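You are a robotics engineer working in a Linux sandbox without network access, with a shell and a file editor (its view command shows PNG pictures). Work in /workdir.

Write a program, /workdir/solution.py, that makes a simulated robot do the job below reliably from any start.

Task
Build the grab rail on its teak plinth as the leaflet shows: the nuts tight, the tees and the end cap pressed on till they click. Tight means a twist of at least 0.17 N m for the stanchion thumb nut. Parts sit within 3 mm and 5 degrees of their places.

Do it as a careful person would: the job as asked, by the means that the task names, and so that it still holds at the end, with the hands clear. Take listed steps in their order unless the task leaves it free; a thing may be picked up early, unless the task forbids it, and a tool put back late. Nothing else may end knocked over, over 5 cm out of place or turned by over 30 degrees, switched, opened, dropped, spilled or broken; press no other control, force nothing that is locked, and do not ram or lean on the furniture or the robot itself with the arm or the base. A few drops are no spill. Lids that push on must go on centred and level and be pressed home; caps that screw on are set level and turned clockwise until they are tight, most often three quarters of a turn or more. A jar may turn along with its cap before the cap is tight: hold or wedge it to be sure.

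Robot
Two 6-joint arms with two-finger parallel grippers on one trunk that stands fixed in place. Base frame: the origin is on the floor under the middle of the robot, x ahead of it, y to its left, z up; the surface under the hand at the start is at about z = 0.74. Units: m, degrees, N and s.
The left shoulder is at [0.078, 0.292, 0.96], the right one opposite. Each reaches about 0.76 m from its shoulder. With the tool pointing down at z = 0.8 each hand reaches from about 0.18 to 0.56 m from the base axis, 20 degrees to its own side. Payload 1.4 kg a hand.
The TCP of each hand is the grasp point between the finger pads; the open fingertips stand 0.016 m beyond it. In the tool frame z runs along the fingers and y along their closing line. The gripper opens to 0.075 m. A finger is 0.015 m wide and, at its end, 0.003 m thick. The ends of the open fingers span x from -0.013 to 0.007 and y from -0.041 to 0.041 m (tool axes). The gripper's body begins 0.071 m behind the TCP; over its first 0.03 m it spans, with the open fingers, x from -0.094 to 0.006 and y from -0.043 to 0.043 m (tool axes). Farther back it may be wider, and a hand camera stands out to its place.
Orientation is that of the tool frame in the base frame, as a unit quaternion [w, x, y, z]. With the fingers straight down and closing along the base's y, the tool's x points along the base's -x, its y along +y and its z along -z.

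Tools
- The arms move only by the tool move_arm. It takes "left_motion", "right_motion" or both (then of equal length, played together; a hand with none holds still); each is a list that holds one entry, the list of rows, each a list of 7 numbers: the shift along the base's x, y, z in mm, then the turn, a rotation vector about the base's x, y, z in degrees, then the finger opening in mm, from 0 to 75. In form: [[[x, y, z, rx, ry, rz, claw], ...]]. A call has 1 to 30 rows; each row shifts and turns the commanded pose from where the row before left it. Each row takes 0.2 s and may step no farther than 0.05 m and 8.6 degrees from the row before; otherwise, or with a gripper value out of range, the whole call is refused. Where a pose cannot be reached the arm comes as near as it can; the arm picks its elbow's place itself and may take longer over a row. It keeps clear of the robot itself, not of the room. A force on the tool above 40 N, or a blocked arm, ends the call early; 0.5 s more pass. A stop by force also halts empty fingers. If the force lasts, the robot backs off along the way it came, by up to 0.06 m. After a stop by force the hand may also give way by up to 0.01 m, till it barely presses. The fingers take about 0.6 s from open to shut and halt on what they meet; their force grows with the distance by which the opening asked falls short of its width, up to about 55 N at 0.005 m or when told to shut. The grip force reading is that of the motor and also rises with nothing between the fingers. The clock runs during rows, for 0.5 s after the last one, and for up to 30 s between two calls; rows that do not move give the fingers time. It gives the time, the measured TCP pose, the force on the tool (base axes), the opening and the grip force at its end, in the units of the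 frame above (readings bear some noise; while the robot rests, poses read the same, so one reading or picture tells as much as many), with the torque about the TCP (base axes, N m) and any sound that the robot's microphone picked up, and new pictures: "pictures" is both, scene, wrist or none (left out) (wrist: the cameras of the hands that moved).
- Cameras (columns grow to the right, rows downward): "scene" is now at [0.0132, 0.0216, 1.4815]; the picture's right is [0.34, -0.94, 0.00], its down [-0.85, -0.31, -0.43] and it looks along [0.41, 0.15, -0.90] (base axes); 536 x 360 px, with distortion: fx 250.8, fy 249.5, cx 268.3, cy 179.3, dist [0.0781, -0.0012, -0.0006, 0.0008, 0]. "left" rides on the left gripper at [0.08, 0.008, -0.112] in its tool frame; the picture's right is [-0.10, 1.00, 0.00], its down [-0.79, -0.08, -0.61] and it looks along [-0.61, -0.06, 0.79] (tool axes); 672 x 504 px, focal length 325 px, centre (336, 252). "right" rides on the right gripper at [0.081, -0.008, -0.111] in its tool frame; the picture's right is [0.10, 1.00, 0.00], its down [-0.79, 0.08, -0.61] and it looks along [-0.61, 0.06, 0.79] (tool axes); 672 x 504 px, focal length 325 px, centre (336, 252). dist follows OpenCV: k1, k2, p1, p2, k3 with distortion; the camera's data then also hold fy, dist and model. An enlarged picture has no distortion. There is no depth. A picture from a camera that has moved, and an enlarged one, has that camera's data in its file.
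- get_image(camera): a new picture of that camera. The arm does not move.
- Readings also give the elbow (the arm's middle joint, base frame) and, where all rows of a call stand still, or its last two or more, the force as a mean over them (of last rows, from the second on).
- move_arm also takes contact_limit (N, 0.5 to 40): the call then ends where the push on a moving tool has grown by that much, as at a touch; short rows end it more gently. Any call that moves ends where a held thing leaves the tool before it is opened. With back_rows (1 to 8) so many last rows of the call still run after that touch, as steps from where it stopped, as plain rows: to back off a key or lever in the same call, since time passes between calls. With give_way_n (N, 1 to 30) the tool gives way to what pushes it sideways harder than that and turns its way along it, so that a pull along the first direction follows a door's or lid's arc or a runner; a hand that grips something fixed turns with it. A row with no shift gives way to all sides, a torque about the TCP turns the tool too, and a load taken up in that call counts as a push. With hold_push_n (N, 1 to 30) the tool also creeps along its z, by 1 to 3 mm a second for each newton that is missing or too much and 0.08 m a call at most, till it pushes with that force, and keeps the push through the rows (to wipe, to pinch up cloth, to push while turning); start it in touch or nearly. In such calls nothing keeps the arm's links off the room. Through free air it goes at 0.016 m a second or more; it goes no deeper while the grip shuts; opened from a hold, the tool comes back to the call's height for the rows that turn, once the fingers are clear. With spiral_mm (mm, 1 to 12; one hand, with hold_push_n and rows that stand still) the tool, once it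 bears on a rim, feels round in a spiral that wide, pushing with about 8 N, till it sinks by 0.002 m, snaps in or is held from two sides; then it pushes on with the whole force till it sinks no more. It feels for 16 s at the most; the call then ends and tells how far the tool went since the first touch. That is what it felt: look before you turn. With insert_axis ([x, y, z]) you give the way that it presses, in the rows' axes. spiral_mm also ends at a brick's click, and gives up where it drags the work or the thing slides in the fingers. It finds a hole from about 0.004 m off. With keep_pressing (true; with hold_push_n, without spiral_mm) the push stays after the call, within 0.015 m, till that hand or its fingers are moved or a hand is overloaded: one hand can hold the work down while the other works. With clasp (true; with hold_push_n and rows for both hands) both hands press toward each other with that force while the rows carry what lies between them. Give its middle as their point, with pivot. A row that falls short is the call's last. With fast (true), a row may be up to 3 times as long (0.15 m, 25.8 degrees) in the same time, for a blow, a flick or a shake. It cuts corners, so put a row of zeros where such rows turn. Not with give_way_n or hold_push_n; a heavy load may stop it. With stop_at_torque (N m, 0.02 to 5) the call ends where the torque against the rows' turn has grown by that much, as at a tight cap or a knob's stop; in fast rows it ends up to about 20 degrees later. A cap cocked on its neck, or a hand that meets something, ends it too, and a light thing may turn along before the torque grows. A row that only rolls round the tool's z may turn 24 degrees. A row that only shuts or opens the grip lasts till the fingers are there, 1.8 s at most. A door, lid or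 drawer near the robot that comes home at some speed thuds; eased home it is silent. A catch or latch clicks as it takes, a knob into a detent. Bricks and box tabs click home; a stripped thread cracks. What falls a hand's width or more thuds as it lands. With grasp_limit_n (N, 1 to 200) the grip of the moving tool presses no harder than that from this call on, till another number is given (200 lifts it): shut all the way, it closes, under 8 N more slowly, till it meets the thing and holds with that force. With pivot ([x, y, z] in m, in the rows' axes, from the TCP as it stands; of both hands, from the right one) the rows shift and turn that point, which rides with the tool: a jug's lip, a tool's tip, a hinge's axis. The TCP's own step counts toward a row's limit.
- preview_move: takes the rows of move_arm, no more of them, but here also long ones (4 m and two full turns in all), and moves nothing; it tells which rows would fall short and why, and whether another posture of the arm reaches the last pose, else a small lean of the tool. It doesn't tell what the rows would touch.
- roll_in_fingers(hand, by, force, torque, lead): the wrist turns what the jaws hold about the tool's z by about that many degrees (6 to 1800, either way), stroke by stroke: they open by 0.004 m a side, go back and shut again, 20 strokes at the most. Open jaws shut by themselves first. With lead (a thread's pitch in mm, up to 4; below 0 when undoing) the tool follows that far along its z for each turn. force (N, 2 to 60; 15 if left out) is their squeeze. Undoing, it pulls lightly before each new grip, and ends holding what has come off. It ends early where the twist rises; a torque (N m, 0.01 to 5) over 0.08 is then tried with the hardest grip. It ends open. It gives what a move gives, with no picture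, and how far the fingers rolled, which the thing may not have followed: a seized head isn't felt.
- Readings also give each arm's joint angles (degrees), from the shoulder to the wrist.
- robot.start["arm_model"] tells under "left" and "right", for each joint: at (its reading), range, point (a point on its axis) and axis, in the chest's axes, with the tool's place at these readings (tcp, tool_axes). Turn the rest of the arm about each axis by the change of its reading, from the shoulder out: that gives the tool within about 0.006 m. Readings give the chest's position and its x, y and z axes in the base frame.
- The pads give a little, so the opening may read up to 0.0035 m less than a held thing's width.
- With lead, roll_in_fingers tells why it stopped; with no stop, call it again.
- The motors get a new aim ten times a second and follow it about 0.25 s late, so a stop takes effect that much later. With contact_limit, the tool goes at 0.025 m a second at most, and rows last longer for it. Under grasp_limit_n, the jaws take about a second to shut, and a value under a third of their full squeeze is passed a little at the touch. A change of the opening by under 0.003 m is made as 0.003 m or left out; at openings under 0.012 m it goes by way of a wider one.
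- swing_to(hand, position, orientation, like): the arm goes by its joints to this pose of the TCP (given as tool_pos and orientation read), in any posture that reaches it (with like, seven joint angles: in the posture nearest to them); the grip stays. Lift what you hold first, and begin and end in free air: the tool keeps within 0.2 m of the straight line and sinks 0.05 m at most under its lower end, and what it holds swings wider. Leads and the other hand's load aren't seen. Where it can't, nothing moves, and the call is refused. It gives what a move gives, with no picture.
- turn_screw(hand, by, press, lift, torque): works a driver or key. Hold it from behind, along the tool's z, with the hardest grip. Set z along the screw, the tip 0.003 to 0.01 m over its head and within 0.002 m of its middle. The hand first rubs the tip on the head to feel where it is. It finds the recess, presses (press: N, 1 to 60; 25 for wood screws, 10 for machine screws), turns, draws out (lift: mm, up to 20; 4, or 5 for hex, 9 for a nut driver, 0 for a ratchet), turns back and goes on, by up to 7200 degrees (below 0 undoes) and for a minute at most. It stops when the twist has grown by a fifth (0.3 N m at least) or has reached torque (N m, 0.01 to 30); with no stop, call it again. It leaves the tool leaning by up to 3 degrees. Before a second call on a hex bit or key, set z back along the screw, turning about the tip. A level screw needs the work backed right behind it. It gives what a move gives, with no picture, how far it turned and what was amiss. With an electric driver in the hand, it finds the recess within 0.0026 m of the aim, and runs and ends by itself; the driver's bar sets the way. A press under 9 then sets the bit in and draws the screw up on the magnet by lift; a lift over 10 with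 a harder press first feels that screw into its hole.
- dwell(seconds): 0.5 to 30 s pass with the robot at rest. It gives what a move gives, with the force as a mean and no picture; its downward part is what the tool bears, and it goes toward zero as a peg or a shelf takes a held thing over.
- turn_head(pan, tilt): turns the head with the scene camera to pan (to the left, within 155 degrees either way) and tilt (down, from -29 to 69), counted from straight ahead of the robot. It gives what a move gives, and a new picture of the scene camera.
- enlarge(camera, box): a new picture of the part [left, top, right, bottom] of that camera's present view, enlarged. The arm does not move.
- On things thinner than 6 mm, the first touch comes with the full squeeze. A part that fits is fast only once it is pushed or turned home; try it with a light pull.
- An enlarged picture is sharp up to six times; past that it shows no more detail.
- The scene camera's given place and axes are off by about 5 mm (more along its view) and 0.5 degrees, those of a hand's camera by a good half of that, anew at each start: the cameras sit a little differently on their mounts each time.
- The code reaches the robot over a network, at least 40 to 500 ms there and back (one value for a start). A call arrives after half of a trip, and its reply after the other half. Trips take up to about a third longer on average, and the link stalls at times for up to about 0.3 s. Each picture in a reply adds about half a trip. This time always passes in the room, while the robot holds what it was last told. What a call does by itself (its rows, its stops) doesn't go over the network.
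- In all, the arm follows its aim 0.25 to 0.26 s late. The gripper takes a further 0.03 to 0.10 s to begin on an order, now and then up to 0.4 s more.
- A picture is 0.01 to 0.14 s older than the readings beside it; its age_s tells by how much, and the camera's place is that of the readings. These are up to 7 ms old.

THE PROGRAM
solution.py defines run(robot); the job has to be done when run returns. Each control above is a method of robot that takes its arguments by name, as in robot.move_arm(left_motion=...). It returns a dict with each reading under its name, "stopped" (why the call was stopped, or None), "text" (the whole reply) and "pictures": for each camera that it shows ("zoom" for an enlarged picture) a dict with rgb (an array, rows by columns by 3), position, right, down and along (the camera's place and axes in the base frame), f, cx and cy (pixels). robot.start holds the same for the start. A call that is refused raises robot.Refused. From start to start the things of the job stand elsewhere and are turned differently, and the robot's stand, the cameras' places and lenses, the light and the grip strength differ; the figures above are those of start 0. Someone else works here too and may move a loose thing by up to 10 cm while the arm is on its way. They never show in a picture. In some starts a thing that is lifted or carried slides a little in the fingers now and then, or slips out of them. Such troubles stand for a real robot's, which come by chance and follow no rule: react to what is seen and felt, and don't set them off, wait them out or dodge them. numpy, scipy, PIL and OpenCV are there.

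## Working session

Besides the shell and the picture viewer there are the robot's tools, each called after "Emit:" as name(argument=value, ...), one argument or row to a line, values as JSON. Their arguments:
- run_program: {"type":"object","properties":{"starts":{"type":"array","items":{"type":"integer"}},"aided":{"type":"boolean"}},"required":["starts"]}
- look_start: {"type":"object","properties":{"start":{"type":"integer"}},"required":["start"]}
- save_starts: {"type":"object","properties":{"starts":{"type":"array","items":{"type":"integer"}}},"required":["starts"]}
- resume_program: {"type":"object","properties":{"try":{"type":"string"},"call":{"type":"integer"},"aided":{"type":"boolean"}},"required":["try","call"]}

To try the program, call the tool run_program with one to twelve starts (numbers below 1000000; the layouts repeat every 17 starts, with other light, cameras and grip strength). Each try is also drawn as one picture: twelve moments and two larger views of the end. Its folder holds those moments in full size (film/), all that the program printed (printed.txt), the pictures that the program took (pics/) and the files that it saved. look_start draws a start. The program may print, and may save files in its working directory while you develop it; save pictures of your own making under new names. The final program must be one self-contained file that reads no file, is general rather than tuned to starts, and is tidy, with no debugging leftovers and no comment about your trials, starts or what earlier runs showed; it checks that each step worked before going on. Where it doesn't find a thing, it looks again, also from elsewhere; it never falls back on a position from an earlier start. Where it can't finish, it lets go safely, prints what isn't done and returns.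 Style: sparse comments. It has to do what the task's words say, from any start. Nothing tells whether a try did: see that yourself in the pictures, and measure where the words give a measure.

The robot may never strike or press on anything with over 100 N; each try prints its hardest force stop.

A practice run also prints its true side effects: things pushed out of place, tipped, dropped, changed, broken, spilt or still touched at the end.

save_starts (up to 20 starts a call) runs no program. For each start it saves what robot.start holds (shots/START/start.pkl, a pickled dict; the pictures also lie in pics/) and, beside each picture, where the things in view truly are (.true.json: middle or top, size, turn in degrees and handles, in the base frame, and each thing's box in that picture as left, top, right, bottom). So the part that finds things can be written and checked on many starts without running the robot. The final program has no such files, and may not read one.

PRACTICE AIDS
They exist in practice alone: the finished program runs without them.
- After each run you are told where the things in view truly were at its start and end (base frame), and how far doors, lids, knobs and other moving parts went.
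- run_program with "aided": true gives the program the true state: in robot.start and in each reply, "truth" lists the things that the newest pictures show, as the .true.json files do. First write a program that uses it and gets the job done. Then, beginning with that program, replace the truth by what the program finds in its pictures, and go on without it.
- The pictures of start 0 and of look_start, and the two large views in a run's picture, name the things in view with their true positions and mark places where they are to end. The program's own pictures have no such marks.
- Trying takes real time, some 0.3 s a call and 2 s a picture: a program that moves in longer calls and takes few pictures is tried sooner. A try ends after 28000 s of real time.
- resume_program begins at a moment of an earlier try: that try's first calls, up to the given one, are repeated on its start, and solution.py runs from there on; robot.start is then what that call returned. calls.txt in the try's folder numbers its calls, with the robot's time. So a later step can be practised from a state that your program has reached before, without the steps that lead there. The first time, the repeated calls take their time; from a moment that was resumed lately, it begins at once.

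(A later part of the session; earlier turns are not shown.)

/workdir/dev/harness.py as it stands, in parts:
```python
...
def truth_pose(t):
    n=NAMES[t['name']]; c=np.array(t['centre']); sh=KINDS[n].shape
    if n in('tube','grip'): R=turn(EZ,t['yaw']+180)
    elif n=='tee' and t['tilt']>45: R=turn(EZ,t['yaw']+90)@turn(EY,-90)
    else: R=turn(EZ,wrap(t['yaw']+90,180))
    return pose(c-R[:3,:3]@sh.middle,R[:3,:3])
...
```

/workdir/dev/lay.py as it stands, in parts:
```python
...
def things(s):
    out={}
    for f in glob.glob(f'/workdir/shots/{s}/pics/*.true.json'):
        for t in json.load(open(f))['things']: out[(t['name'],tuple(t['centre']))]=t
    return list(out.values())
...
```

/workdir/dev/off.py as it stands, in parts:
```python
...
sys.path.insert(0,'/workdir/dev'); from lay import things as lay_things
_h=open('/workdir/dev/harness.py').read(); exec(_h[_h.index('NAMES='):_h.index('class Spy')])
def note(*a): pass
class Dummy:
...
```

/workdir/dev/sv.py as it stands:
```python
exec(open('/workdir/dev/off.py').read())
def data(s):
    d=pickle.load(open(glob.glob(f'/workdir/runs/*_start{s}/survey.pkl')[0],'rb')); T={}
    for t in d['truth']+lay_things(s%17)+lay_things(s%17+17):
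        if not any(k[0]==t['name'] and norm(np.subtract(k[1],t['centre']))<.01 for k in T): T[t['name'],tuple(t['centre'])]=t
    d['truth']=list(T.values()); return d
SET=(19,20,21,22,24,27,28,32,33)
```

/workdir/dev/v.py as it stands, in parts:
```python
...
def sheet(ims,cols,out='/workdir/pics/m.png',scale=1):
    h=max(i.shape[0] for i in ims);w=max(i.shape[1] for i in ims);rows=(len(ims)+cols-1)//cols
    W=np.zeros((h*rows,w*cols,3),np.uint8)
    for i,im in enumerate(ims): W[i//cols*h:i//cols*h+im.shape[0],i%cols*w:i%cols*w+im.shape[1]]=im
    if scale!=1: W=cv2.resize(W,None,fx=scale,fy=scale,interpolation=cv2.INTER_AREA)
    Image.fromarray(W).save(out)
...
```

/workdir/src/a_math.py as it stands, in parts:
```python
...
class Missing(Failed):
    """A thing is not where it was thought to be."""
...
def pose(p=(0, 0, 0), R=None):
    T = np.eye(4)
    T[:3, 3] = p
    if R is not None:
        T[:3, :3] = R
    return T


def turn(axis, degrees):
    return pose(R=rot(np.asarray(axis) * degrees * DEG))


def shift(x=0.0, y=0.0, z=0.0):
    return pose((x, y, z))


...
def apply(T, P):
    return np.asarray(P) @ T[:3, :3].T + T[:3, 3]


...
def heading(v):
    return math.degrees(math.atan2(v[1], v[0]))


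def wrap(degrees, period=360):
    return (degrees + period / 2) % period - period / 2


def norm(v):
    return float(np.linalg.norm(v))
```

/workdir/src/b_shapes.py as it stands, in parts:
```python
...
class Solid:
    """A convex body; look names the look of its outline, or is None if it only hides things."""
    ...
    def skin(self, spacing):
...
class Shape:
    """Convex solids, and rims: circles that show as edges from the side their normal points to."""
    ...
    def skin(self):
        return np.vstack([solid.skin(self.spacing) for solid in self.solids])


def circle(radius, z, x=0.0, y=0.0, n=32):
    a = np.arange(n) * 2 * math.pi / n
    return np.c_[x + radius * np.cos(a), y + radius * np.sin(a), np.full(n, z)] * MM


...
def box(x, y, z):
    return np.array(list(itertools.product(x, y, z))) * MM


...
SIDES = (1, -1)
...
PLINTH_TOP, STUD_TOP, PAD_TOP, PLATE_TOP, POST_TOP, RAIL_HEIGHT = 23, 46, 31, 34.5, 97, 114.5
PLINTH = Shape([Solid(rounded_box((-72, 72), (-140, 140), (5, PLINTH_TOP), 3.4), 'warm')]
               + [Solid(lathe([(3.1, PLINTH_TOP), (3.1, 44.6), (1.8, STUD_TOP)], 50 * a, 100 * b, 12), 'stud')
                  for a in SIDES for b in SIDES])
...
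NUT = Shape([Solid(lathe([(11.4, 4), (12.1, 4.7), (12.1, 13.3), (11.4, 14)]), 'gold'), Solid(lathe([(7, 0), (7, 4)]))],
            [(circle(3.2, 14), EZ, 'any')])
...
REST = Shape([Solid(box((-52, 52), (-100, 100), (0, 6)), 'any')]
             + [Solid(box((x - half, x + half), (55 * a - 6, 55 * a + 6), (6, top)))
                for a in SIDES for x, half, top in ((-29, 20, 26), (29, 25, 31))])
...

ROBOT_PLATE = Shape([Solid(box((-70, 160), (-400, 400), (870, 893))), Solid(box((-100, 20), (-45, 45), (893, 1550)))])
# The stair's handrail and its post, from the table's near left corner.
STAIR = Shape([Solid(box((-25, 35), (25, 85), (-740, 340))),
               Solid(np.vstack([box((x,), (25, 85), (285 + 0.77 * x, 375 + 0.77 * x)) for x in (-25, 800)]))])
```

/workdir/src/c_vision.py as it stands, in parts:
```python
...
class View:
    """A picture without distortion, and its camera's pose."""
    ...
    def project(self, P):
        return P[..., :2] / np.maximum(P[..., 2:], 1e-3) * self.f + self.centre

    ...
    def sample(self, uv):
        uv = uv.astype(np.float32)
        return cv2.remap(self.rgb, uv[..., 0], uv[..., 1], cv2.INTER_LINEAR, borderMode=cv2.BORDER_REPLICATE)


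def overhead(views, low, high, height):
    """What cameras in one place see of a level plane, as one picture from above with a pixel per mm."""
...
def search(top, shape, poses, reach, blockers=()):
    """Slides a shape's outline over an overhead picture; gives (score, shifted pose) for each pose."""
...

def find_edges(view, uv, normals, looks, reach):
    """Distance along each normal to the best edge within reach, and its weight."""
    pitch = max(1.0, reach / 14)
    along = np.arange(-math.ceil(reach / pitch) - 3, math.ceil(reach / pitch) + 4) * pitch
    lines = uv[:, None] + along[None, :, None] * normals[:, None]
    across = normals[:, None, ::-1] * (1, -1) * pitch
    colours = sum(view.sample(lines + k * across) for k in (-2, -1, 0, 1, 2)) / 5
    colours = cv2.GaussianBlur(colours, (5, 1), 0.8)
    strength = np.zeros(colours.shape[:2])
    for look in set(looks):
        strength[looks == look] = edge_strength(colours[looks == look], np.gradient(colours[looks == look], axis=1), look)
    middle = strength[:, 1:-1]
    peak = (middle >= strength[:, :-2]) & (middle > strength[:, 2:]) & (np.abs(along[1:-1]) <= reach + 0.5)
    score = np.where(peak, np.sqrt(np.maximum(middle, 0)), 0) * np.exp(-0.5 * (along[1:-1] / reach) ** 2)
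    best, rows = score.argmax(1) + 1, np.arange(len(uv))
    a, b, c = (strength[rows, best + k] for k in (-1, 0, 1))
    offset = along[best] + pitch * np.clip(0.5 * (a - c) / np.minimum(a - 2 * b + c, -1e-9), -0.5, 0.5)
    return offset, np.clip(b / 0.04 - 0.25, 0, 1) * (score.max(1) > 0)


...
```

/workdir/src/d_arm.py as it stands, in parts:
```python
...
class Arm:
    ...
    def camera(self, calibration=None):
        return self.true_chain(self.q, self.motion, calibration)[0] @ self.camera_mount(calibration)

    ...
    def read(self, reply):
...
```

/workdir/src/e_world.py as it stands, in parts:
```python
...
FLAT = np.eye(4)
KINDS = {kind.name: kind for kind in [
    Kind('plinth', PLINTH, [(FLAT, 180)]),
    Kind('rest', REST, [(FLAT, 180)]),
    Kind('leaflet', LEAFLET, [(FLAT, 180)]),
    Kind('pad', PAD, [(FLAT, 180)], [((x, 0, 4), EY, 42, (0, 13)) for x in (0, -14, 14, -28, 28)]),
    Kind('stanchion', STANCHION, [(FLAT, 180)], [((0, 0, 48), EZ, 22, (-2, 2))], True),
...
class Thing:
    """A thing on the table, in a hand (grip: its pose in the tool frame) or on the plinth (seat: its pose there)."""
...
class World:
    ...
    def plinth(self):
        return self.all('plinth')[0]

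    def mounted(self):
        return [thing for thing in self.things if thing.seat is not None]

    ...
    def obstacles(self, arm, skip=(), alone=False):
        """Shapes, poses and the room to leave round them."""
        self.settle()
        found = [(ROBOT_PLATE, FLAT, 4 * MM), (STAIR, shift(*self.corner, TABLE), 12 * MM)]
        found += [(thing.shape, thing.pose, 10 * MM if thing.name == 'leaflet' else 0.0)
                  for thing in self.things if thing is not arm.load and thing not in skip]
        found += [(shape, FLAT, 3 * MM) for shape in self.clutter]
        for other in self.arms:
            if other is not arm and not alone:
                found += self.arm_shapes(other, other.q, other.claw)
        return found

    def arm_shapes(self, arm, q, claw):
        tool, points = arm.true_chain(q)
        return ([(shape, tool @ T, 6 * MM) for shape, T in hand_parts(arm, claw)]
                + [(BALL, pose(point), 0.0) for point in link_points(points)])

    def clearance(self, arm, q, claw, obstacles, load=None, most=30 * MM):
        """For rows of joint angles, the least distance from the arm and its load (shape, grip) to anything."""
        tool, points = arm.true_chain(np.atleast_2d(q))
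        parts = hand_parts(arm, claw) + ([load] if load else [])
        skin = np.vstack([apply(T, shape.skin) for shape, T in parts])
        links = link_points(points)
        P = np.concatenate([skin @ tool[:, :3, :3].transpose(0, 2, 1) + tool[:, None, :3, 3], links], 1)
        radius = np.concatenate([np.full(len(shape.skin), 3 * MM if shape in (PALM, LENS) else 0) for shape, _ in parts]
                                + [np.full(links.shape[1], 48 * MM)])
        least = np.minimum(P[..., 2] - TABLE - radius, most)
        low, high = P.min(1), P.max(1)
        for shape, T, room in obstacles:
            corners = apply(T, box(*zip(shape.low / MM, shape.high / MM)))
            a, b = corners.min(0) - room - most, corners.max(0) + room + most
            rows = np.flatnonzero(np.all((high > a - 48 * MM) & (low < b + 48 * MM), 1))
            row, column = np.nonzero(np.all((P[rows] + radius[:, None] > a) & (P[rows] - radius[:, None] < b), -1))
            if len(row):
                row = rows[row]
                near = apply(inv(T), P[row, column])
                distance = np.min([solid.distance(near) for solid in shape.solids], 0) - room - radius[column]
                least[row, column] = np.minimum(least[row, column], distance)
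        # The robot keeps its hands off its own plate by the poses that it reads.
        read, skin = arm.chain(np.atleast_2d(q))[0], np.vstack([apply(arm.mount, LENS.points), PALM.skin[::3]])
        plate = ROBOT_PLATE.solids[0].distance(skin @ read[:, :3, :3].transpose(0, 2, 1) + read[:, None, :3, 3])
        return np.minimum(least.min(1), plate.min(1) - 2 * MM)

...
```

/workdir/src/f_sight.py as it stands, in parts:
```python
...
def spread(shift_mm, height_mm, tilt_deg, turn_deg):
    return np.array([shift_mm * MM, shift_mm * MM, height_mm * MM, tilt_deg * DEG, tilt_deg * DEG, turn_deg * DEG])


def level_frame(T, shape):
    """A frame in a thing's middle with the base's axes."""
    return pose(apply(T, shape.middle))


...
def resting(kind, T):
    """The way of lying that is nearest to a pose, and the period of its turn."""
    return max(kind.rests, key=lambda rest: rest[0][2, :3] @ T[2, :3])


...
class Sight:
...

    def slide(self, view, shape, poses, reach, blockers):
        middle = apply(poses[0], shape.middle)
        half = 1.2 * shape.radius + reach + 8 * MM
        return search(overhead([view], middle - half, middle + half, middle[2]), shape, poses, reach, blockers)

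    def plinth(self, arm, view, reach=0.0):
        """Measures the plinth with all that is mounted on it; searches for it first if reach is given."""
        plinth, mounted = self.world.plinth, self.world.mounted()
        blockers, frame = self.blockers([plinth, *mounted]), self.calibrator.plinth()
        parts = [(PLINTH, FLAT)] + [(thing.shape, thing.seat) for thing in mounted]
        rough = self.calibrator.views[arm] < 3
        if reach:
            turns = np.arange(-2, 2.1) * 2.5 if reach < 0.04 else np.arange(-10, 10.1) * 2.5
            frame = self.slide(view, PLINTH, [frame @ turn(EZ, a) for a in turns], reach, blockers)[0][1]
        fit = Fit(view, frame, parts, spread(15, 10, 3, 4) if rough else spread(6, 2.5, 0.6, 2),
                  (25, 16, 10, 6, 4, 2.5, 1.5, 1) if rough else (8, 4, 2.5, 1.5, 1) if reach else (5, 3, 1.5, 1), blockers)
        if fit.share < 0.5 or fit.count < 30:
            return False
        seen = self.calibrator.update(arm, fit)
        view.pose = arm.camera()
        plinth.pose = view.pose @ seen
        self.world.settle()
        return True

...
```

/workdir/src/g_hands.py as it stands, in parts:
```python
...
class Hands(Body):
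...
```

```bash
cd /workdir && python3 - <<'EOF'
p='src/b_shapes.py'; s=open(p).read()
s=s.replace('''ROBOT_PLATE = Shape([Solid(box((-70, 160), (-400, 400), (870, 893))), Solid(box((-100, 20), (-45, 45), (893, 1550)))])''',
'''ROBOT_PLATE = Shape([Solid(box((-70, 155.5), (-408, 408), (870, 893)), 'any')])
ROBOT_MAST = Shape([Solid(box((-100, 20), (-45, 45), (893, 1550)))])''')
open(p,'w').write(s)
p='src/e_world.py'; s=open(p).read()
s=s.replace("found = [(ROBOT_PLATE, FLAT, 4 * MM), (STAIR","found = [(ROBOT_PLATE, FLAT, 6 * MM), (ROBOT_MAST, FLAT, 6 * MM), (STAIR")
s=s.replace("plate.min(1) - 2 * MM)","plate.min(1) - 4 * MM)")
open(p,'w').write(s)
EOF
cat > src/f_survey.py <<'EOF'


# ---------------------------------------------------------------- seeing with the head

AREA = np.array([[0.14, -0.53], [0.92, 0.55]])
# For each sort: how many there are, its colour, the width of its stoutest part (mm) and the least area that shows (mm2).
LOOKS = {'pad': (2, 'dark', 33, 1500), 'stanchion': (2, 'grey', 23, 1800), 'tube': (1, 'grey', 13, 2600), 'grip': (1, 'warm', 23, 2000),
         'nut': (4, 'gold', 11, 150), 'tee': (2, 'grey', 13, 600), 'cap': (1, 'dark', 17, 400)}


def disc(size):
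    return cv2.getStructuringElement(cv2.MORPH_ELLIPSE, (size, size))


def blobs(mask, close, open_, least):
    """The patches of a mask as lists of pixels, largest first."""
    mask = cv2.morphologyEx(mask.astype(np.uint8), cv2.MORPH_CLOSE, disc(close))
    _, labels, stats, _ = cv2.connectedComponentsWithStats(cv2.morphologyEx(mask, cv2.MORPH_OPEN, disc(open_)))
    return [np.nonzero(labels == k) for k in 1 + np.argsort(-stats[1:, 4]) if stats[k, 4] >= least]


def scene_tiles(robot, pan):
    """Enlarged pictures of the table, matched in exposure."""
    whole = View(robot.turn_head(pan=pan, tilt=58)['pictures']['scene'])
    views = []
    for x, y in itertools.product(zip((0.13, 0.44), (0.45, 0.93)), zip((-0.54, -0.19, 0.18), (-0.17, 0.20, 0.56))):
        uv = np.clip(whole.project(apply(inv(whole.pose), list(itertools.product(x, y, [TABLE])))), 0, whole.size)
        views.append(View(robot.enlarge(camera='scene', box=[*map(int, uv.min(0)), *map(math.ceil, uv.max(0))])['pictures']['zoom']))
    return whole, views


class Survey:
    """Finds the table, the things on it and what else is in the way, in pictures of the scene camera."""

    def __init__(self, whole, views, world):
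        for view in views:
            uv = np.stack(np.meshgrid(np.arange(0, view.size[0], 8), np.arange(0, view.size[1], 8)), -1)
            view.rgb *= np.median((whole.sample((uv - view.centre) / view.f * whole.f + whole.centre) + 3) / (view.sample(uv) + 3), (0, 1))
        self.true_up(views)
        self.top = top = overhead(views, *AREA, TABLE + 10 * MM)
        self.eye, self.things = top.pose[:3, 3], []
        self.hidden = [(ROBOT_PLATE, FLAT, 4 * MM)] + [(shape, T, 10 * MM) for arm in world.arms for shape, T, _ in world.arm_shapes(arm, arm.q, arm.claw)]
        self.open = top.valid.copy()
        for shape, T, _ in self.hidden:
            self.open &= ~self.cover(shape, T, 9 if shape is ROBOT_PLATE else 31)
        self.sort_colours()
        self.corner = self.find_corner()
        x, y = np.moveaxis(top.places[..., :2] - self.corner, -1, 0)
        self.open &= (x > -12 * MM) & (y < 12 * MM) & (x < 0.69)
        self.find_plinth(world.mounted())
        self.find_leaflet()
        self.find_rest()
        for name, (count, *_) in LOOKS.items():
            for _ in range(count - sum(thing.name == name for thing in self.things)):
                self.find_part(name)
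        self.clutter = [self.prism(blob) for blob in blobs(self.open & ~self.colour['table'] & (x > 12 * MM) & (y < -12 * MM), 9, 13, 500)]

    @staticmethod
    def true_up(views):
        """Turns the camera so that the robot's own plate shows where it is."""
        top = overhead(views, (0.11, -0.44), (0.2, 0.44), ROBOT_PLATE.high[2])
        edge = np.array([ROBOT_PLATE.high[0], 0, ROBOT_PLATE.high[2]])
        ends = [search(top, Shape([Solid(box((0, 155.5), sorted((side * 408, -side * 900)), (892, 893)), 'any')]), [FLAT], 18 * MM)[0] for side in SIDES]
        if min(score for score, _ in ends) > 0.4:
            eye = top.pose[:3, 3]
            seen = edge + np.mean([T[:3, 3] for _, T in ends], 0) - eye
            for view in views:
                view.pose[:3, :3] = rot(np.cross(seen, edge - eye) / norm(seen) ** 2) @ view.pose[:3, :3]

    def cover(self, shape, T, grow=7):
        mask = np.zeros(self.top.valid.shape, np.uint8)
        for solid in shape.solids:
            uv = self.top.project(apply(inv(self.top.pose) @ T, solid.points))
            cv2.fillConvexPoly(mask, cv2.convexHull(np.clip(uv, -5000, 5000).round().astype(np.int32)), 1)
        return cv2.dilate(mask, disc(grow)) > 0

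    def sort_colours(self):
        """Colours are judged against that of the green table top."""
        red, green, blue = np.moveaxis(np.log(cv2.GaussianBlur(self.top.rgb, (0, 0), 1.2) + 8), -1, 0)
        tint = np.stack([red - green, blue - green, green])
        pallor = (tint[0] + np.maximum(tint[1], np.median(tint[1]) - 0.15))
        low, high = np.percentile(pallor[self.open], (6, 22))
        u, v, w = tint - np.median(tint[:, self.open & (pallor > low) & (pallor < high)], 1)[:, None, None]
        grey = (u + v > 0.11) & (u > 0.03) & (u < 0.27) & (v > -0.02) & (v < 0.24)
        gold = (v < -0.2 - 0.6 * u) & (u > 0.1) | (v < -0.1) & (u > 0.08) & (u < 0.25) & (w > 0.15)
        self.colour = dict(table=np.hypot(u, v) < 0.075, grey=grey, dark=grey & (w < -0.5), white=grey & (w > -0.1), gold=gold,
                           warm=(u > 0.35) & ~gold, wood=(u > 0.23) & ~gold)

    def find_corner(self):
        """The table's near left corner; where the robot hides the near edge, the far one tells."""
        patches = blobs(self.colour['table'] & self.open, 5, 9, 15000)
        if not patches:
            raise Missing('the table is not to be seen')
        P = np.vstack([self.on_level(patch, TABLE) for patch in patches])
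        near, far = np.percentile(P[:, 0], (0.3, 99.9))
        return np.array([near + 5 * MM if near > 0.205 or far > 0.9 else far - 0.7, np.percentile(P[:, 1], 99.9)])

    def on_level(self, pixels, height):
        rays = self.top.places[pixels] - self.eye
        return self.eye + rays * (height - self.eye[2]) / rays[:, 2:]

    def match(self, name, poses, reach, parts=()):
        """The best of these poses of a thing, slid and fitted to the picture, with the share of its outline that shows."""
        shape = KINDS[name].shape
        blockers = self.hidden + [(thing.shape, thing.pose, -0.5 * MM) for thing in self.things]
        fits = []
        for _, T in search(self.top, shape, poses, reach, blockers)[:3]:
            frame = level_frame(T, shape)
            fit = Fit(self.top, frame, [(other, inv(frame) @ T @ seat) for other, seat in [(shape, FLAT), *parts]],
                      spread(4, 0.01, 0.01, 6), (5, 3, 2, 1.5), blockers)
            fits.append((fit.share, fit.pose @ inv(frame) @ T))
        return max(fits, key=lambda item: item[0])

    def keep(self, name, T):
        self.things.append(Thing(name, T))
        self.open &= ~self.cover(KINDS[name].shape, T, 15 if name == 'leaflet' else 7)

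    def find_plinth(self, mounted):
        patches = blobs(self.colour['warm'] & self.open, 7, 45, 4000)
        for patch in sorted(patches, key=lambda patch: patch[1].mean())[:2]:
            middle = self.on_level(patch, TABLE + PLINTH_TOP * MM).mean(0)
            share, T = self.match('plinth', [pose((*middle[:2], TABLE)) @ turn(EZ, a) for a in range(-40, 41, 2)], 55 * MM,
                                  [(thing.shape, thing.seat) for thing in mounted])
            if share > 0.5:
                self.keep('plinth', T)
                for thing in mounted:
                    self.keep(thing.name, T @ thing.seat)
                    self.things[-1].seat = thing.seat
                # Things may also lie on the plinth.
                free = self.cover(Shape([Solid(box((-68, 68), (-136, 136), (22, 23)))]), T, 1) & ~self.colour['wood']
                for shape, seat in [(Shape(PLINTH.solids[1:]), FLAT), (ROBOT_PLATE, inv(T))] + [(thing.shape, thing.seat) for thing in mounted]:
                    free &= ~self.cover(shape, T @ seat, 9)
                self.open |= free | self.cover(PLINTH, T) & self.colour['gold'] & free
                return
        raise Missing('the plinth is not to be seen')

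    def find_leaflet(self):
        for patch in blobs(self.colour['white'] & self.open, 25, 31, 20000)[:1]:
            P = self.on_level(patch, TABLE)
            corner = P[np.argmin(P[:, 0] - 0.6 * P[:, 1])]
            share, T = self.match('leaflet', [pose(corner) @ turn(EZ, a) @ shift(0.096, -0.21) for a in np.arange(-21, 22, 1.5)], 30 * MM)
            if share > 0.4:
                self.keep('leaflet', T)

    def find_rest(self):
        for patch in blobs(self.colour['wood'] & self.open, 45, 51, 7000)[:1]:
            share, T = self.match('rest', [pose(self.on_level(patch, TABLE).mean(0)) @ turn(EZ, a) for a in range(-40, 41, 2)], 45 * MM)
            if share > 0.35:
                self.keep('rest', T)
                self.open |= self.cover(REST, T)

    def support(self, name, point):
        """The height of what a thing lies on."""
        for thing in self.things:
            x, y, _ = np.abs(apply(inv(thing.pose), point))
            if thing.name == 'plinth' and x < 72 * MM and y < 140 * MM:
                return TABLE + PLINTH_TOP * MM
            if thing.name == 'rest' and name in ('tube', 'grip') and x < 45 * MM and y < 100 * MM:
                return TABLE + (11.5 if name == 'tube' else 13) * MM
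        return TABLE

    def find_part(self, name):
        kind, (_, colour, width, least) = KINDS[name], LOOKS[name]
        found = []
        for patch in blobs(self.colour[colour] & self.open, 9 if colour == 'grey' else 5, width, least)[:8]:
            P = self.on_level(patch, TABLE + 15 * MM)
            extent = np.linalg.norm(P - P.mean(0), axis=1).max()
            if extent > 4 * kind.shape.radius + 40 * MM or P[:, 1].mean() < self.corner[1] - 0.9:
                continue
            floor, step = self.support(name, P.mean(0)), min(12, 4 * MM / kind.shape.radius / DEG)
            for rest, period in kind.rests:
                middle = apply(rest, kind.shape.middle)
                place = self.on_level(patch, floor + middle[2]).mean(0) - middle[2] * EZ
                poses = [pose(place) @ turn(EZ, a) @ shift(*-middle[:2]) @ rest for a in np.arange(0, period + 1e-6, step)]
                share, T = self.match(name, poses, min(60 * MM, 10 * MM + max(0.4 * kind.shape.radius, extent - 0.6 * kind.shape.radius)))
                inside = self.cover(kind.shape, T, 1) & ~self.cover(ROBOT_PLATE, FLAT)
                round_it = self.cover(kind.shape, T, 21) & ~self.cover(kind.shape, T, 7)
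                mask = self.colour[colour] & self.open
                found.append((share * mask[inside].sum() / (inside.sum() + 1) * (1 - mask[round_it].mean()), T))
        score, T = max(found, key=lambda item: item[0], default=(0, None))
        note('   part', name, sorted(round(f[0], 2) for f in found)[::-1])
        if score > 0.3:
            self.keep(name, T)
        if name == 'grip':
            for rest in (thing for thing in self.things if thing.name == 'rest'):
                self.open &= ~(self.cover(REST, rest.pose) & ~self.colour['gold'])

    def prism(self, patch):
        """An unknown thing as an obstacle; one that is large and white is taken for a tall card."""
        P = self.on_level(patch, TABLE + 15 * MM)[:, :2]
        hull = cv2.convexHull(P.astype(np.float32))[:, 0]
        tall = self.colour['white'][patch].sum() > 5000 and P[:, 0].max() > self.corner[0] + 0.45
        return Shape([Solid([(*point, TABLE + z) for point in cv2.approxPolyDP(hull, 2 * MM, True)[:, 0] for z in (0, 0.27 if tall else 0.04)])])
EOF
cat > dev/t_survey.py <<'EOF'
exec(open('/workdir/dev/sv.py').read())
LOGS=[]
def note(*a): LOGS.append(a[1:])
ims=[]
for s in [int(x) for x in sys.argv[1:]] or SET:
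    d=data(s); h=Hands(Dummy(d['start'])); LOGS.clear()
    for a,q in zip(h.arms,d['q']): a.q=q
    t0=time.time(); S=Survey(View(d['scene']),[View(t) for t in d['tiles']],h.world); o=f'{s} {time.time()-t0:.0f}s corner {(S.corner*1e3).round()} '
    n=0
    for t in d['truth']:
        if t['name'] in NAMES:
            c=[x for x in S.things if x.name==NAMES[t['name']]]; n+=1
            if not c: o+=' NO '+t['name']; continue
            x=min(c,key=lambda x:norm(x.middle-t['centre'])); e=(x.middle-t['centre'])/MM; T=truth_pose(t)
            per=resting(x.kind,x.pose)[1]; ang=wrap(heading(x.pose[:3,1])-heading(T[:3,1]),per) if per else 0
            if norm(e[:2])>4 or abs(e[2])>3 or abs(ang)>4: o+=f' {x.name} {e.round()} {ang:.0f}'
    print(o,'n',len(S.things),n,'clutter',len(S.clutter)); print('    ',' '.join(f'{n[:3]}:'+','.join('%.2f'%v for v in l[:2]) for n,l in LOGS))
    im=S.top.rgb.astype(np.uint8).copy()
    for sh,T,col in [(x.shape,x.pose,(255,0,255)) for x in S.things]+[(c,FLAT,(255,255,0)) for c in S.clutter]:
        cv2.drawContours(im,cv2.findContours(S.cover(sh,T,1).astype(np.uint8),0,1)[0],-1,col,2)
    ims.append(np.rot90(im))
sheet(ims,3,scale=.45)
EOF
python3 dev/t_survey.py
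```

```text
19 34s corner [121. 485.]  plinth [-4. -2.  2.] 1 pad [ -4. -10.  -0.] -1 stanchion [-2. -9. -0.] 1 grip [-7. -6. -0.] 0 tube [-6. -9. -1.] 1 tee [-16. -16.  10.] -19 tee [-8.  6. 10.] 90 nut [-7. -8.  0.] 0 nut [ -7. -10.  -0.] 0 nut [-4. -0. -0.] 0 nut [-6.  2.  0.] 0 leaflet [-6. -1. -1.] 0 n 16 16 clutter 6
     pad:0.86,0.67 pad:0.67 sta:0.68,0.57 sta:0.57,0.15 tub:0.43,0.01 gri:0.62 nut:0.72,0.71 nut:0.71,0.65 nut:0.65,0.49 nut:0.49 tee:0.45,0.44 tee:0.42,0.41 cap:0.65
20 35s corner [221. 444.]  tube [  6.  -1. -13.] 0 tee [-2. -0. -0.] 180 tee [-3.  2. -0.] -174 rest [49. -0.  0.] -0 n 16 15 clutter 6
     pad:0.79,0.74 pad:0.74 sta:0.73,0.66 sta:0.66,0.09 tub:0.69,0.20 gri:0.56 nut:0.69,0.61 nut:0.61,0.61 nut:0.61,0.56 nut:0.56 tee:0.46,0.41 tee:0.41,0.35 cap:0.66
21 35s corner [139. 503.]  stanchion [2. 5. 0.] 0 tube [  8.   6. -13.] 1 tee [ 3.  4. -0.] -179 tee [ 1.  2. -0.] -180 nut [4. 4. 0.] 0 nut [3. 4. 0.] 0 rest [36.  1.  1.] 1 n 16 15 clutter 7
     pad:0.91,0.85 pad:0.85 sta:0.80,0.72 sta:0.72,0.09 tub:0.56,0.18 gri:0.80 nut:0.72,0.72 nut:0.72,0.66 nut:0.66,0.62 nut:0.62 tee:0.53,0.49 tee:0.49,0.27 cap:0.66
22 33s corner [271. 505.]  pad [0. 4. 0.] 0 stanchion [ 1.  6. -0.] 0 pad [ 4. -0.  0.] 1 stanchion [ 4. -1.  0.] 0 grip [5. 5. 0.] 1 tube [ 4.  4. -1.] 2 tee [ 3.  6. -0.] -179 tee [10. -1.  0.] 172 nut [5. 7. 0.] 0 nut [ 57. -48.   0.] 0 nut [ 9. -2. -0.] 0 nut [ 7.  1. -0.] 0 cap [ 7.  3. -0.] 0 n 15 14 clutter 6
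     pad:0.85,0.83 pad:0.83 sta:0.91,0.71 sta:0.71,0.18 tub:0.54,0.00 gri:0.75 nut:0.87,0.86 nut:0.86,0.68 nut:0.68,0.13 nut:0.13 tee:0.49,0.44 tee:0.44,0.33 cap:0.66,0.10
24 34s corner [317. 403.]  stanchion [ 3.  4. -0.] 0 pad [-1.  4. -0.] -0 tee [ 2.  4. -0.] 180 tee [-1.  4. -0.] -178 nut [3. 5. 0.] 0 nut [3. 5. 0.] 0 nut [-0.  5. -0.] 0 nut [0. 4. 0.] 0 n 16 14 clutter 4
     pad:0.88,0.84 pad:0.84 sta:0.82,0.74 sta:0.74,0.10 tub:0.62,0.02 gri:0.74 nut:0.86,0.75 nut:0.75,0.74 nut:0.74,0.69 nut:0.69 tee:0.66,0.58 tee:0.58,0.28 cap:0.69
27 35s corner [268. 490.]  pad [-4. -5. -0.] 1 stanchion [-6. -6. -0.] 1 grip [-6. -3. -0.] 0 tube [  3.   0. -13.] 1 tee [-11.  -7.  -0.] -179 tee [-2.  1. -0.] -177 nut [-6. -7.  0.] 0 nut [-6. -5.  0.] 0 n 16 14 clutter 6
     pad:0.85,0.70 pad:0.70 sta:0.81,0.59 sta:0.59,0.11 tub:0.53,0.00 gri:0.54 nut:0.81,0.75 nut:0.75,0.65 nut:0.65,0.58 nut:0.58 tee:0.39,0.39 tee:0.39,0.21 cap:0.68
28 31s corner [145. 493.]  plinth [ 0. -6.  3.] 1 pad [-1. -6. -0.] 0 stanchion [-1. -6. -0.] 1 pad [ 1. -6.  0.] 0 stanchion [ 2. -6. -0.] -0 grip [ 1. -5. -0.] 0 tube [-1. -5. -1.] 1 tee [-1. -5. -0.] -179 tee [ 1. -5. -0.] 0 nut [-0. -5.  0.] 0 nut [ 3. -5. -0.] 0 nut [ 2. -6.  0.] 0 cap [ 1. -5. -0.] 0 rest [ 1. -5.  1.] -0 n 16 16 clutter 6
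     pad:0.88,0.85 pad:0.85 sta:0.91,0.66 sta:0.66,0.18 tub:0.48,0.17 gri:0.77 nut:0.87,0.83 nut:0.83,0.74 nut:0.74,0.68 nut:0.68 tee:0.52,0.44 tee:0.44,0.28 cap:0.75,0.00
32 30s corner [269. 499.]  tube [  6.   3. -13.] 1 tee [-2.  2. -0.] -178 tee [-1.  1. -0.] 178 nut [329. -45.   0.] 0 n 15 14 clutter 7
     pad:0.85,0.83 pad:0.83 sta:0.84,0.64 sta:0.64,0.12 tub:0.55,0.03 gri:0.55 nut:0.71,0.64 nut:0.64,0.58 nut:0.58,0.00 nut:0.00 tee:0.55,0.50 tee:0.50,0.20 cap:0.68
33 31s corner [223. 344.]  tube [-4. -3. -1.] -1 tee [-2. -4. -0.] 179 tee [ 1.  0. -0.] -180 rest [13. -3.  0.] 1 n 16 15 clutter 3
     pad:0.87,0.86 pad:0.86 sta:0.78,0.68 sta:0.68,0.12 tub:0.39,0.23 gri:0.61 nut:0.84,0.83 nut:0.83,0.72 nut:0.72,0.60 nut:0.60 tee:0.57,0.54 tee:0.54,0.29 cap:0.68
```

View /workdir/pics/m.png

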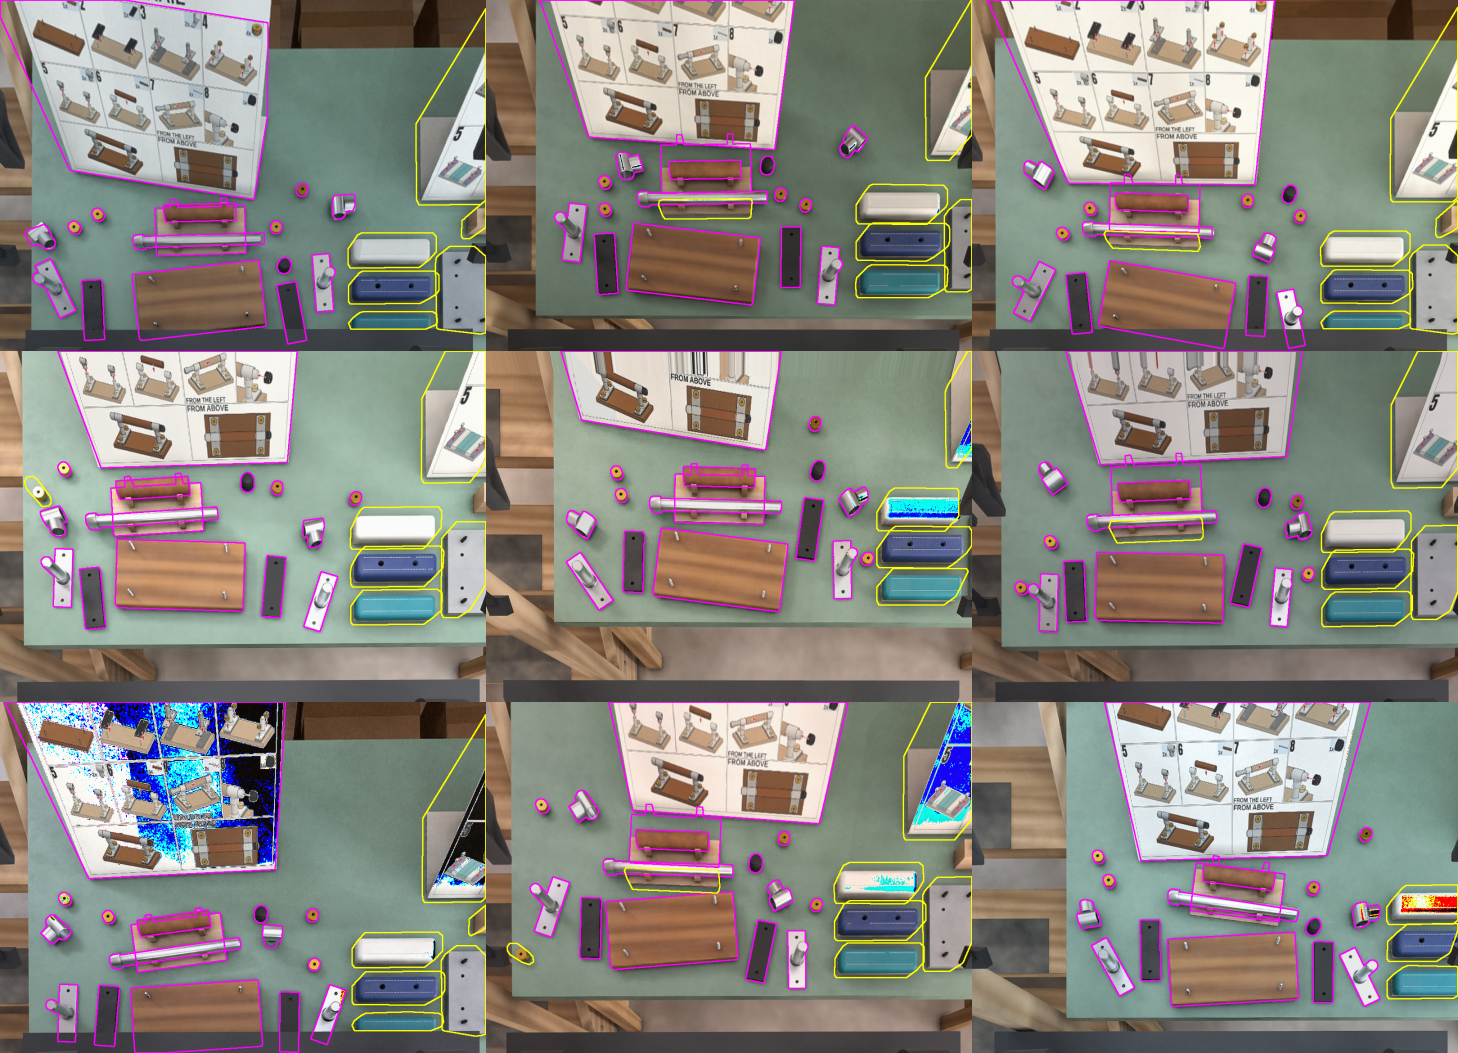

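```bash
cd /workdir && cat > /tmp/t6.py <<'EOF'
exec(open('/workdir/dev/sv.py').read())
ims=[]
for s,p in ((22,(.601,.456)),(32,(.36,.471)),(19,(.4,.464)),(19,(.461,-.212)),(27,(.644,.377)),(20,(.551,.231)),(28,(.392,-.048)),(21,(.527,.395))):
    d=data(s); top=overhead([View(t) for t in d['tiles']],np.subtract(p,.05),np.add(p,.05),TABLE+.01)
    ims.append(cv2.resize(np.rot90(top.rgb).clip(0,255).astype(np.uint8)[:100,:100],None,fx=2.5,fy=2.5,interpolation=cv2.INTER_CUBIC))
    c=top.rgb[42:58,42:58].reshape(-1,3); print(s,np.percentile(c,(20,50,80),axis=0).round().ravel(),np.median(top.rgb,(0,1)).round())
sheet(ims,4)
EOF
python3 /tmp/t6.py
```

```text
22 [171. 186. 170. 184. 200. 184. 255. 255. 241.] [183. 205. 190.]
32 [171. 127.  52. 194. 143.  56. 199. 147.  60.] [133. 146. 129.]
19 [174. 181. 191. 209. 217. 225. 223. 231. 238.] [118. 138. 131.]
19 [130. 140. 148. 189. 198. 207. 218. 228. 235.] [112. 138. 131.]
27 [150. 151. 157. 211. 209. 218. 247. 247. 250.] [137. 153. 143.]
20 [ 79.  80.  75. 137. 133. 126. 165. 163. 160.] [ 88. 100.  87.]
28 [ 83.  95.  91. 193. 193. 199. 238. 239. 248.] [118. 138. 128.]
21 [164. 164. 168. 234. 235. 237. 254. 254. 255.] [132. 150. 139.]
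```

View /workdir/pics/m.png

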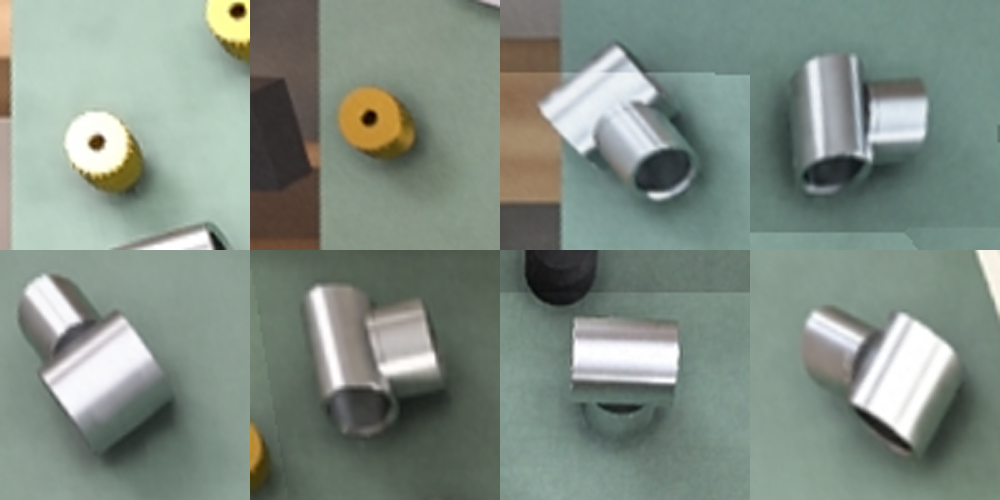

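```bash
cd /workdir && python3 - <<'EOF'
p='src/b_shapes.py'; s=open(p).read()
s=s.replace('''        return np.vstack([solid.skin(self.spacing) for solid in self.solids])
''','''        return np.vstack([solid.skin(self.spacing) for solid in self.solids])

    @functools.cached_property
    def plain(self):
        """The same shape, taking any edge for its outline: glare can wash a colour out."""
        return Shape([Solid(solid.points, solid.look and 'any') for solid in self.solids], self.rims)
''')
open(p,'w').write(s)
p='src/f_survey.py'; s=open(p).read()
a=s.index('    @staticmethod\n    def true_up'); b=s.index('    def sort_colours')
s=s[:a]+'''    @staticmethod
    def true_up(views):
        """Turns the camera so that the dark plate of the robot itself shows where it is."""
        front, half, height = ROBOT_PLATE.high
        top = overhead(views, (front - 0.025, -half - 0.025), (front + 0.02, half + 0.025), height)
        grey = np.log(cv2.GaussianBlur(top.rgb, (0, 0), 1).mean(-1) + 20)
        ahead = np.median([np.diff(np.median(band, 0))[5:].argmax() + 5.5 - 25 for band in np.array_split(grey[130:-130], 9)])
        sides = [np.diff(np.median(strip[:45, 3:12], 1)).argmin() + 0.5 - 25 for strip in (grey, grey[::-1])]
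        eye, edge = top.pose[:3, 3], np.array([front, 0, height])
        seen = edge + np.array([ahead, (sides[1] - sides[0]) / 2 if abs(sum(sides)) < 12 else 0, 0]) * MM - eye
        for view in views:
            view.pose[:3, :3] = rot(np.cross(seen, edge - eye) / norm(seen) ** 2) @ view.pose[:3, :3]

    def cover(self, shape, T, grow=3):
        """The pixels that a shape covers, grown by so many."""
        mask = np.zeros(self.top.valid.shape, np.uint8)
        for solid in shape.solids:
            uv = self.top.project(apply(inv(self.top.pose) @ T, solid.points))
            hull = cv2.convexHull(np.clip(uv, -5000, 5000).round().astype(np.int32))
            cv2.fillConvexPoly(mask, hull, 1)
            cv2.polylines(mask, [hull], True, 1, 2 * grow + 1)
        return mask > 0

'''+s[b:]
s=s.replace("self.hidden = [(ROBOT_PLATE, FLAT, 4 * MM)] + [(shape, T, 10 * MM) for","self.hidden = [(ROBOT_PLATE, FLAT, 3 * MM)] + [(shape, T, 5 * MM) for")
s=s.replace("9 if shape is ROBOT_PLATE else 31","4 if shape is ROBOT_PLATE else 8")
s=s.replace('''        self.find_rest()
        for name, (count, *_) in LOOKS.items():
            for _ in range(count - sum(thing.name == name for thing in self.things)):
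                self.find_part(name)
''','''        self.find_parts('tube')
        self.find_parts('grip')
        self.find_rest()
        for name in ('pad', 'stanchion', 'nut', 'tee', 'cap'):
            self.find_parts(name)
''')
s=s.replace('''        gold = (v < -0.2 - 0.6 * u) & (u > 0.1) | (v < -0.1) & (u > 0.08) & (u < 0.25) & (w > 0.15)
''','''        gold = (v < -0.2 - 0.6 * u) & (u > 0.05)
        gold |= (cv2.dilate(cv2.erode(np.uint8(gold), disc(3)), disc(41)) > 0) & (u > 0.05) & (u < 0.25) & (v < 0.12) & (w > 0.1)
''')
a=s.index('        patches = blobs(self.colour[\'table\']'); b=s.index('    def on_level')
s=s[:a]+'''        table = cv2.erode(np.uint8(self.colour['table'] & self.open), disc(5))
        if table.sum() < 50000:
            raise Missing('the table is not to be seen')
        near, far = self.on_level((0, np.flatnonzero(table.sum(0) > 120)[[0, -1]]), TABLE)[:, 0] + (3 * MM, 2 * MM)
        left = self.on_level((np.flatnonzero(table.sum(1) > 120)[:1], 0), TABLE)[0, 1] + 2 * MM
        return np.array([near if near > 0.205 or far > 0.9 else far - 0.7, left])

'''+s[b:]
s=s.replace('''        shape = KINDS[name].shape
        blockers = self.hidden + [(thing.shape, thing.pose, -0.5 * MM) for thing in self.things]
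        fits = []
        for _, T in search(self.top, shape, poses, reach, blockers)[:3]:
''','''        shape = NUT.plain if name == 'nut' else KINDS[name].shape
        blockers = self.hidden + [(thing.shape, thing.pose, -0.5 * MM) for thing in self.things]
        fits = []
        for _, T in slide(self.top, shape, poses, reach, blockers)[:3]:
''')
s=s.replace("15 if name == 'leaflet' else 7)","7 if name == 'leaflet' else 3)")
s=s.replace('''T, 1) & ~self.colour['wood']''','''T, 0) & (~self.colour['wood'] | self.colour['gold'])''')
s=s.replace("free &= ~self.cover(shape, T @ seat, 9)\n                self.open |= free | self.cover(PLINTH, T) & self.colour['gold'] & free","free &= ~self.cover(shape, T @ seat, 4)\n                self.open |= free")
a=s.index('    def find_rest'); b=s.index('    def prism')
s=s[:a]+'''    def find_rest(self):
        wood = self.colour['wood'] & self.open
        for thing in self.things:
            if thing.name in ('tube', 'grip') and thing.pose[2, 3] > TABLE + 20 * MM and thing.seat is None:
                wood |= self.cover(thing.shape, thing.pose)
        for patch in blobs(wood, 21, 45, 5000)[:1]:
            share, T = self.match('rest', [pose(self.on_level(patch, TABLE).mean(0)) @ turn(EZ, a) for a in range(-40, 41, 2)], 35 * MM)
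            if share > 0.35:
                self.keep('rest', T)

    def support(self, name, patch):
        """The height of what a thing lies on: the plinth, the wooden rest or the table."""
        x, y, _ = np.abs(apply(inv(self.things[0].pose), self.on_level(patch, TABLE + 30 * MM).mean(0)))
        if x < 72 * MM and y < 140 * MM:
            return TABLE + PLINTH_TOP * MM
        beside = np.zeros(self.open.shape, np.uint8)
        beside[patch] = 1
        beside = (cv2.dilate(beside, disc(25)) > beside) & self.open
        if name in ('tube', 'grip') and self.colour['wood'][beside].mean() > 0.2:
            return TABLE + (11.5 if name == 'tube' else 13) * MM
        return TABLE

    def find_parts(self, name):
        kind, (count, colour, width, least) = KINDS[name], LOOKS[name]
        for _ in range(2):
            found = []
            if sum(thing.name == name for thing in self.things) < count:
                for patch in blobs(self.colour[colour] & self.open, 9 if colour == 'grey' else 5, width, least)[:10]:
                    found += self.try_patch(kind, patch)
            note('   part', name, sorted(round(f[0], 2) for f in found)[::-1])
            found = [T for score, T in sorted(found, key=lambda item: -item[0]) if score > 0.3]
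            for T in found:
                same = [thing for thing in self.things if thing.name == name]
                if len(same) < count and all(norm(thing.middle - apply(T, kind.shape.middle)) > 22 * MM for thing in same):
                    self.keep(name, T)
            if not found:
                break

    def try_patch(self, kind, patch):
        """Scores and poses of a thing that may account for a patch, one for each way it can lie."""
        shape, P = kind.shape, self.on_level(patch, TABLE + 15 * MM)
        extent = np.linalg.norm(P - P.mean(0), axis=1).max()
        if not 0.4 * shape.radius < extent < 2.5 * shape.radius + 40 * MM or P[:, 1].mean() < self.corner[1] - 0.9:
            return []
        floor, step, found = self.support(kind.name, patch), min(12, 4 * MM / shape.radius / DEG), []
        mask, lengthwise = self.colour[LOOKS[kind.name][1]] & self.open, np.linalg.svd(P - P.mean(0), full_matrices=False)[2][0]
        for rest, period in kind.rests:
            middle = apply(rest, shape.middle)
            place = self.on_level(patch, floor + middle[2]).mean(0) - middle[2] * EZ
            poses = [pose(place) @ turn(EZ, a) @ shift(*-middle[:2]) @ rest for a in np.arange(0, period + 1e-6, step)]
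            poses = [T for T in poses if kind.name != 'tube' or abs(T[:3, 1] @ lengthwise) > 0.98]
            share, T = self.match(kind.name, poses, min(60 * MM, 8 * MM + max(0.35 * shape.radius, extent - 0.6 * shape.radius)))
            inside = self.cover(shape, T, 0) & ~self.cover(ROBOT_PLATE, FLAT)
            filled = (mask[inside].sum() + (~self.colour['table'] & self.open)[inside].sum()) / (2 * inside.sum() + 1)
            found.append((share * filled * (1 - mask[self.cover(shape, T, 7) & ~self.cover(shape, T, 2)].mean()) ** 2, T))
        return found

'''+s[b:]
open(p,'w').write(s)

p='src/c_vision.py'; s=open(p).read()
s=s.replace('''def find_edges(''','''def slide(view, shape, poses, reach, blockers):
    middle = apply(poses[0], shape.middle)
    half = 1.3 * shape.radius + reach + 8 * MM
    return search(overhead([view], middle - half, middle + half, middle[2]), shape, poses, reach, blockers)


def find_edges(''')
open(p,'w').write(s)
p='src/f_sight.py'; s=open(p).read()
a=s.index('    def slide('); b=s.index('    def plinth(self, arm, view')
s=s[:a]+s[b:]
s=s.replace('self.slide(','slide(')
open(p,'w').write(s)
p='dev/harness.py'; s=open(p).read()
s=s.replace("turn(EZ,t['yaw']+90)@turn(EY,-90)","turn(EZ,t['yaw']+90)@turn(EY,90)")
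open(p,'w').write(s)
EOF
sed -i 's/im=S.top.rgb.astype/im=S.top.rgb.clip(0,255).astype/; s/S.cover(sh,T,1)/S.cover(sh,T,0)/' dev/t_survey.py; python3 dev/t_survey.py 2>&1 | cut -c1-330
```

```text
19 6s corner [115. 495.]  plinth [-6.  5.  2.] 0 pad [-6. -3. -0.] -1 stanchion [-6. -3. -0.] 0 pad [-5.  7. -0.] -0 stanchion [-4.  8. -0.] 0 grip [-9.  1. -0.] 0 tube [-8. -2. -1.] 1 tee [-7. -3. -0.] -179 tee [-6. 12.  0.] -173 nut [-9. -1.  0.] 0 nut [-8. -2.  0.] 0 nut [-7.  6.  0.] 0 nut [-10.   9.  -0.] 0 cap [-6.  7. -0.
     tub:0.44,0.06 tub: gri:0.48 gri: pad:0.87,0.70 pad: sta:0.65,0.48 sta: nut:0.72,0.71 nut: tee:0.46,0.37 tee: cap:0.66 cap:
20 7s corner [219. 443.]  stanchion [-1. -4. -0.] -0 tube [-1. -5. -1.] 0 tee [-3. -1. -0.] -180 tee [-3.  1. -0.] -174 n 16 15 clutter 5
     tub:0.61,0.12 tub: gri:0.34 gri: pad:0.82,0.74 pad: sta:0.73,0.64 sta: nut:0.69,0.67 nut: tee:0.47,0.45 tee: cap:0.69 cap:
21 6s corner [138. 504.]  stanchion [1. 5. 0.] 0 tee [ 2.  4. -0.] -179 tee [ 0.  2. -0.] -180 nut [3. 4. 0.] 0 nut [3. 4. 0.] 0 n 16 15 clutter 6
     tub:0.52,0.12 tub: gri:0.67 gri: pad:0.91,0.85 pad: sta:0.80,0.73 sta: nut:0.73,0.72 nut: tee:0.53,0.49 tee: cap:0.66,0.00 cap:
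22 6s corner [268. 504.]  stanchion [ 0.  5. -0.] 0 grip [4. 4. 0.] 1 tube [ 3.  3. -1.] 2 tee [ 2.  5. -0.] -180 tee [ 6. -1. -0.] -180 nut [3. 6. 0.] 0 nut [2. 6. 0.] 0 nut [ 9. -3.  0.] 0 nut [7. 1. 0.] 0 cap [ 6.  2. -0.] 0 n 16 14 clutter 5
     tub:0.58,0.04 tub: gri:0.54 gri: pad:0.84,0.84 pad: sta:0.91,0.72 sta: nut:0.68,0.67 nut: tee:0.50,0.46 tee: cap:0.67,0.06 cap:
24 6s corner [314. 403.]  stanchion [ 2.  4. -0.] 0 pad [-2.  4. -0.] -0 stanchion [-1.  4. -0.] -0 tee [ 1.  4. -0.] -180 tee [-2.  5. -0.] -178 nut [2. 5. 0.] 0 nut [3. 5. 0.] 0 nut [-2.  5.  0.] 0 nut [-1.  4.  0.] 0 cap [-1.  4. -0.] 0 n 16 14 clutter 4
     tub:0.64,0.09 tub: gri:0.56 gri: pad:0.89,0.84 pad: sta:0.83,0.74 sta: nut:0.83,0.80 nut: tee:0.65,0.60 tee: cap:0.70 cap:
27 6s corner [267. 491.]  pad [-4. -5. -0.] 0 stanchion [-5. -6. -0.] 1 grip [-5. -1. -0.] 0 tube [-5. -5. -1.] 1 tee [-9. -6. -0.] 180 tee [-1.  0. -0.] -175 nut [-5. -7.  0.] 0 nut [-5. -5.  0.] 0 n 16 14 clutter 5
     tub:0.49,0.11 tub: gri:0.38 gri: pad:0.85,0.75 pad: sta:0.81,0.61 sta: nut:0.77,0.73 nut: tee:0.42,0.40 tee: cap:0.68,0.17 cap:
28 5s corner [143. 500.]  tee [-1.  1. -0.] -179 leaflet [ 3.  4. -1.] 1 n 16 16 clutter 6
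     tub:0.48,0.11 tub: gri:0.63 gri: pad:0.88,0.85 pad: sta:0.90,0.69 sta: nut:0.77,0.75 nut: tee:0.56,0.43 tee: cap:0.74,0.00 cap:
32 6s corner [268. 499.]  tee [-2.  2. -0.] -178 tee [ 0.  0. -0.] 178 n 16 14 clutter 5
     tub:0.50,0.09 tub: gri:0.35 gri: pad:0.86,0.84 pad: sta:0.85,0.64 sta: nut:0.72,0.67 nut: tee:0.55,0.48 tee: cap:0.68,0.04 cap:
33 6s corner [221. 345.]  tee [-3. -3. -0.] 179 tee [ 1.  2. -0.] -180 n 16 15 clutter 3
     tub:0.50,0.15 tub: gri:0.48 gri: pad:0.88,0.87 pad: sta:0.81,0.68 sta: nut:0.81,0.71 nut: tee:0.59,0.54 tee: cap:0.68 cap:
```

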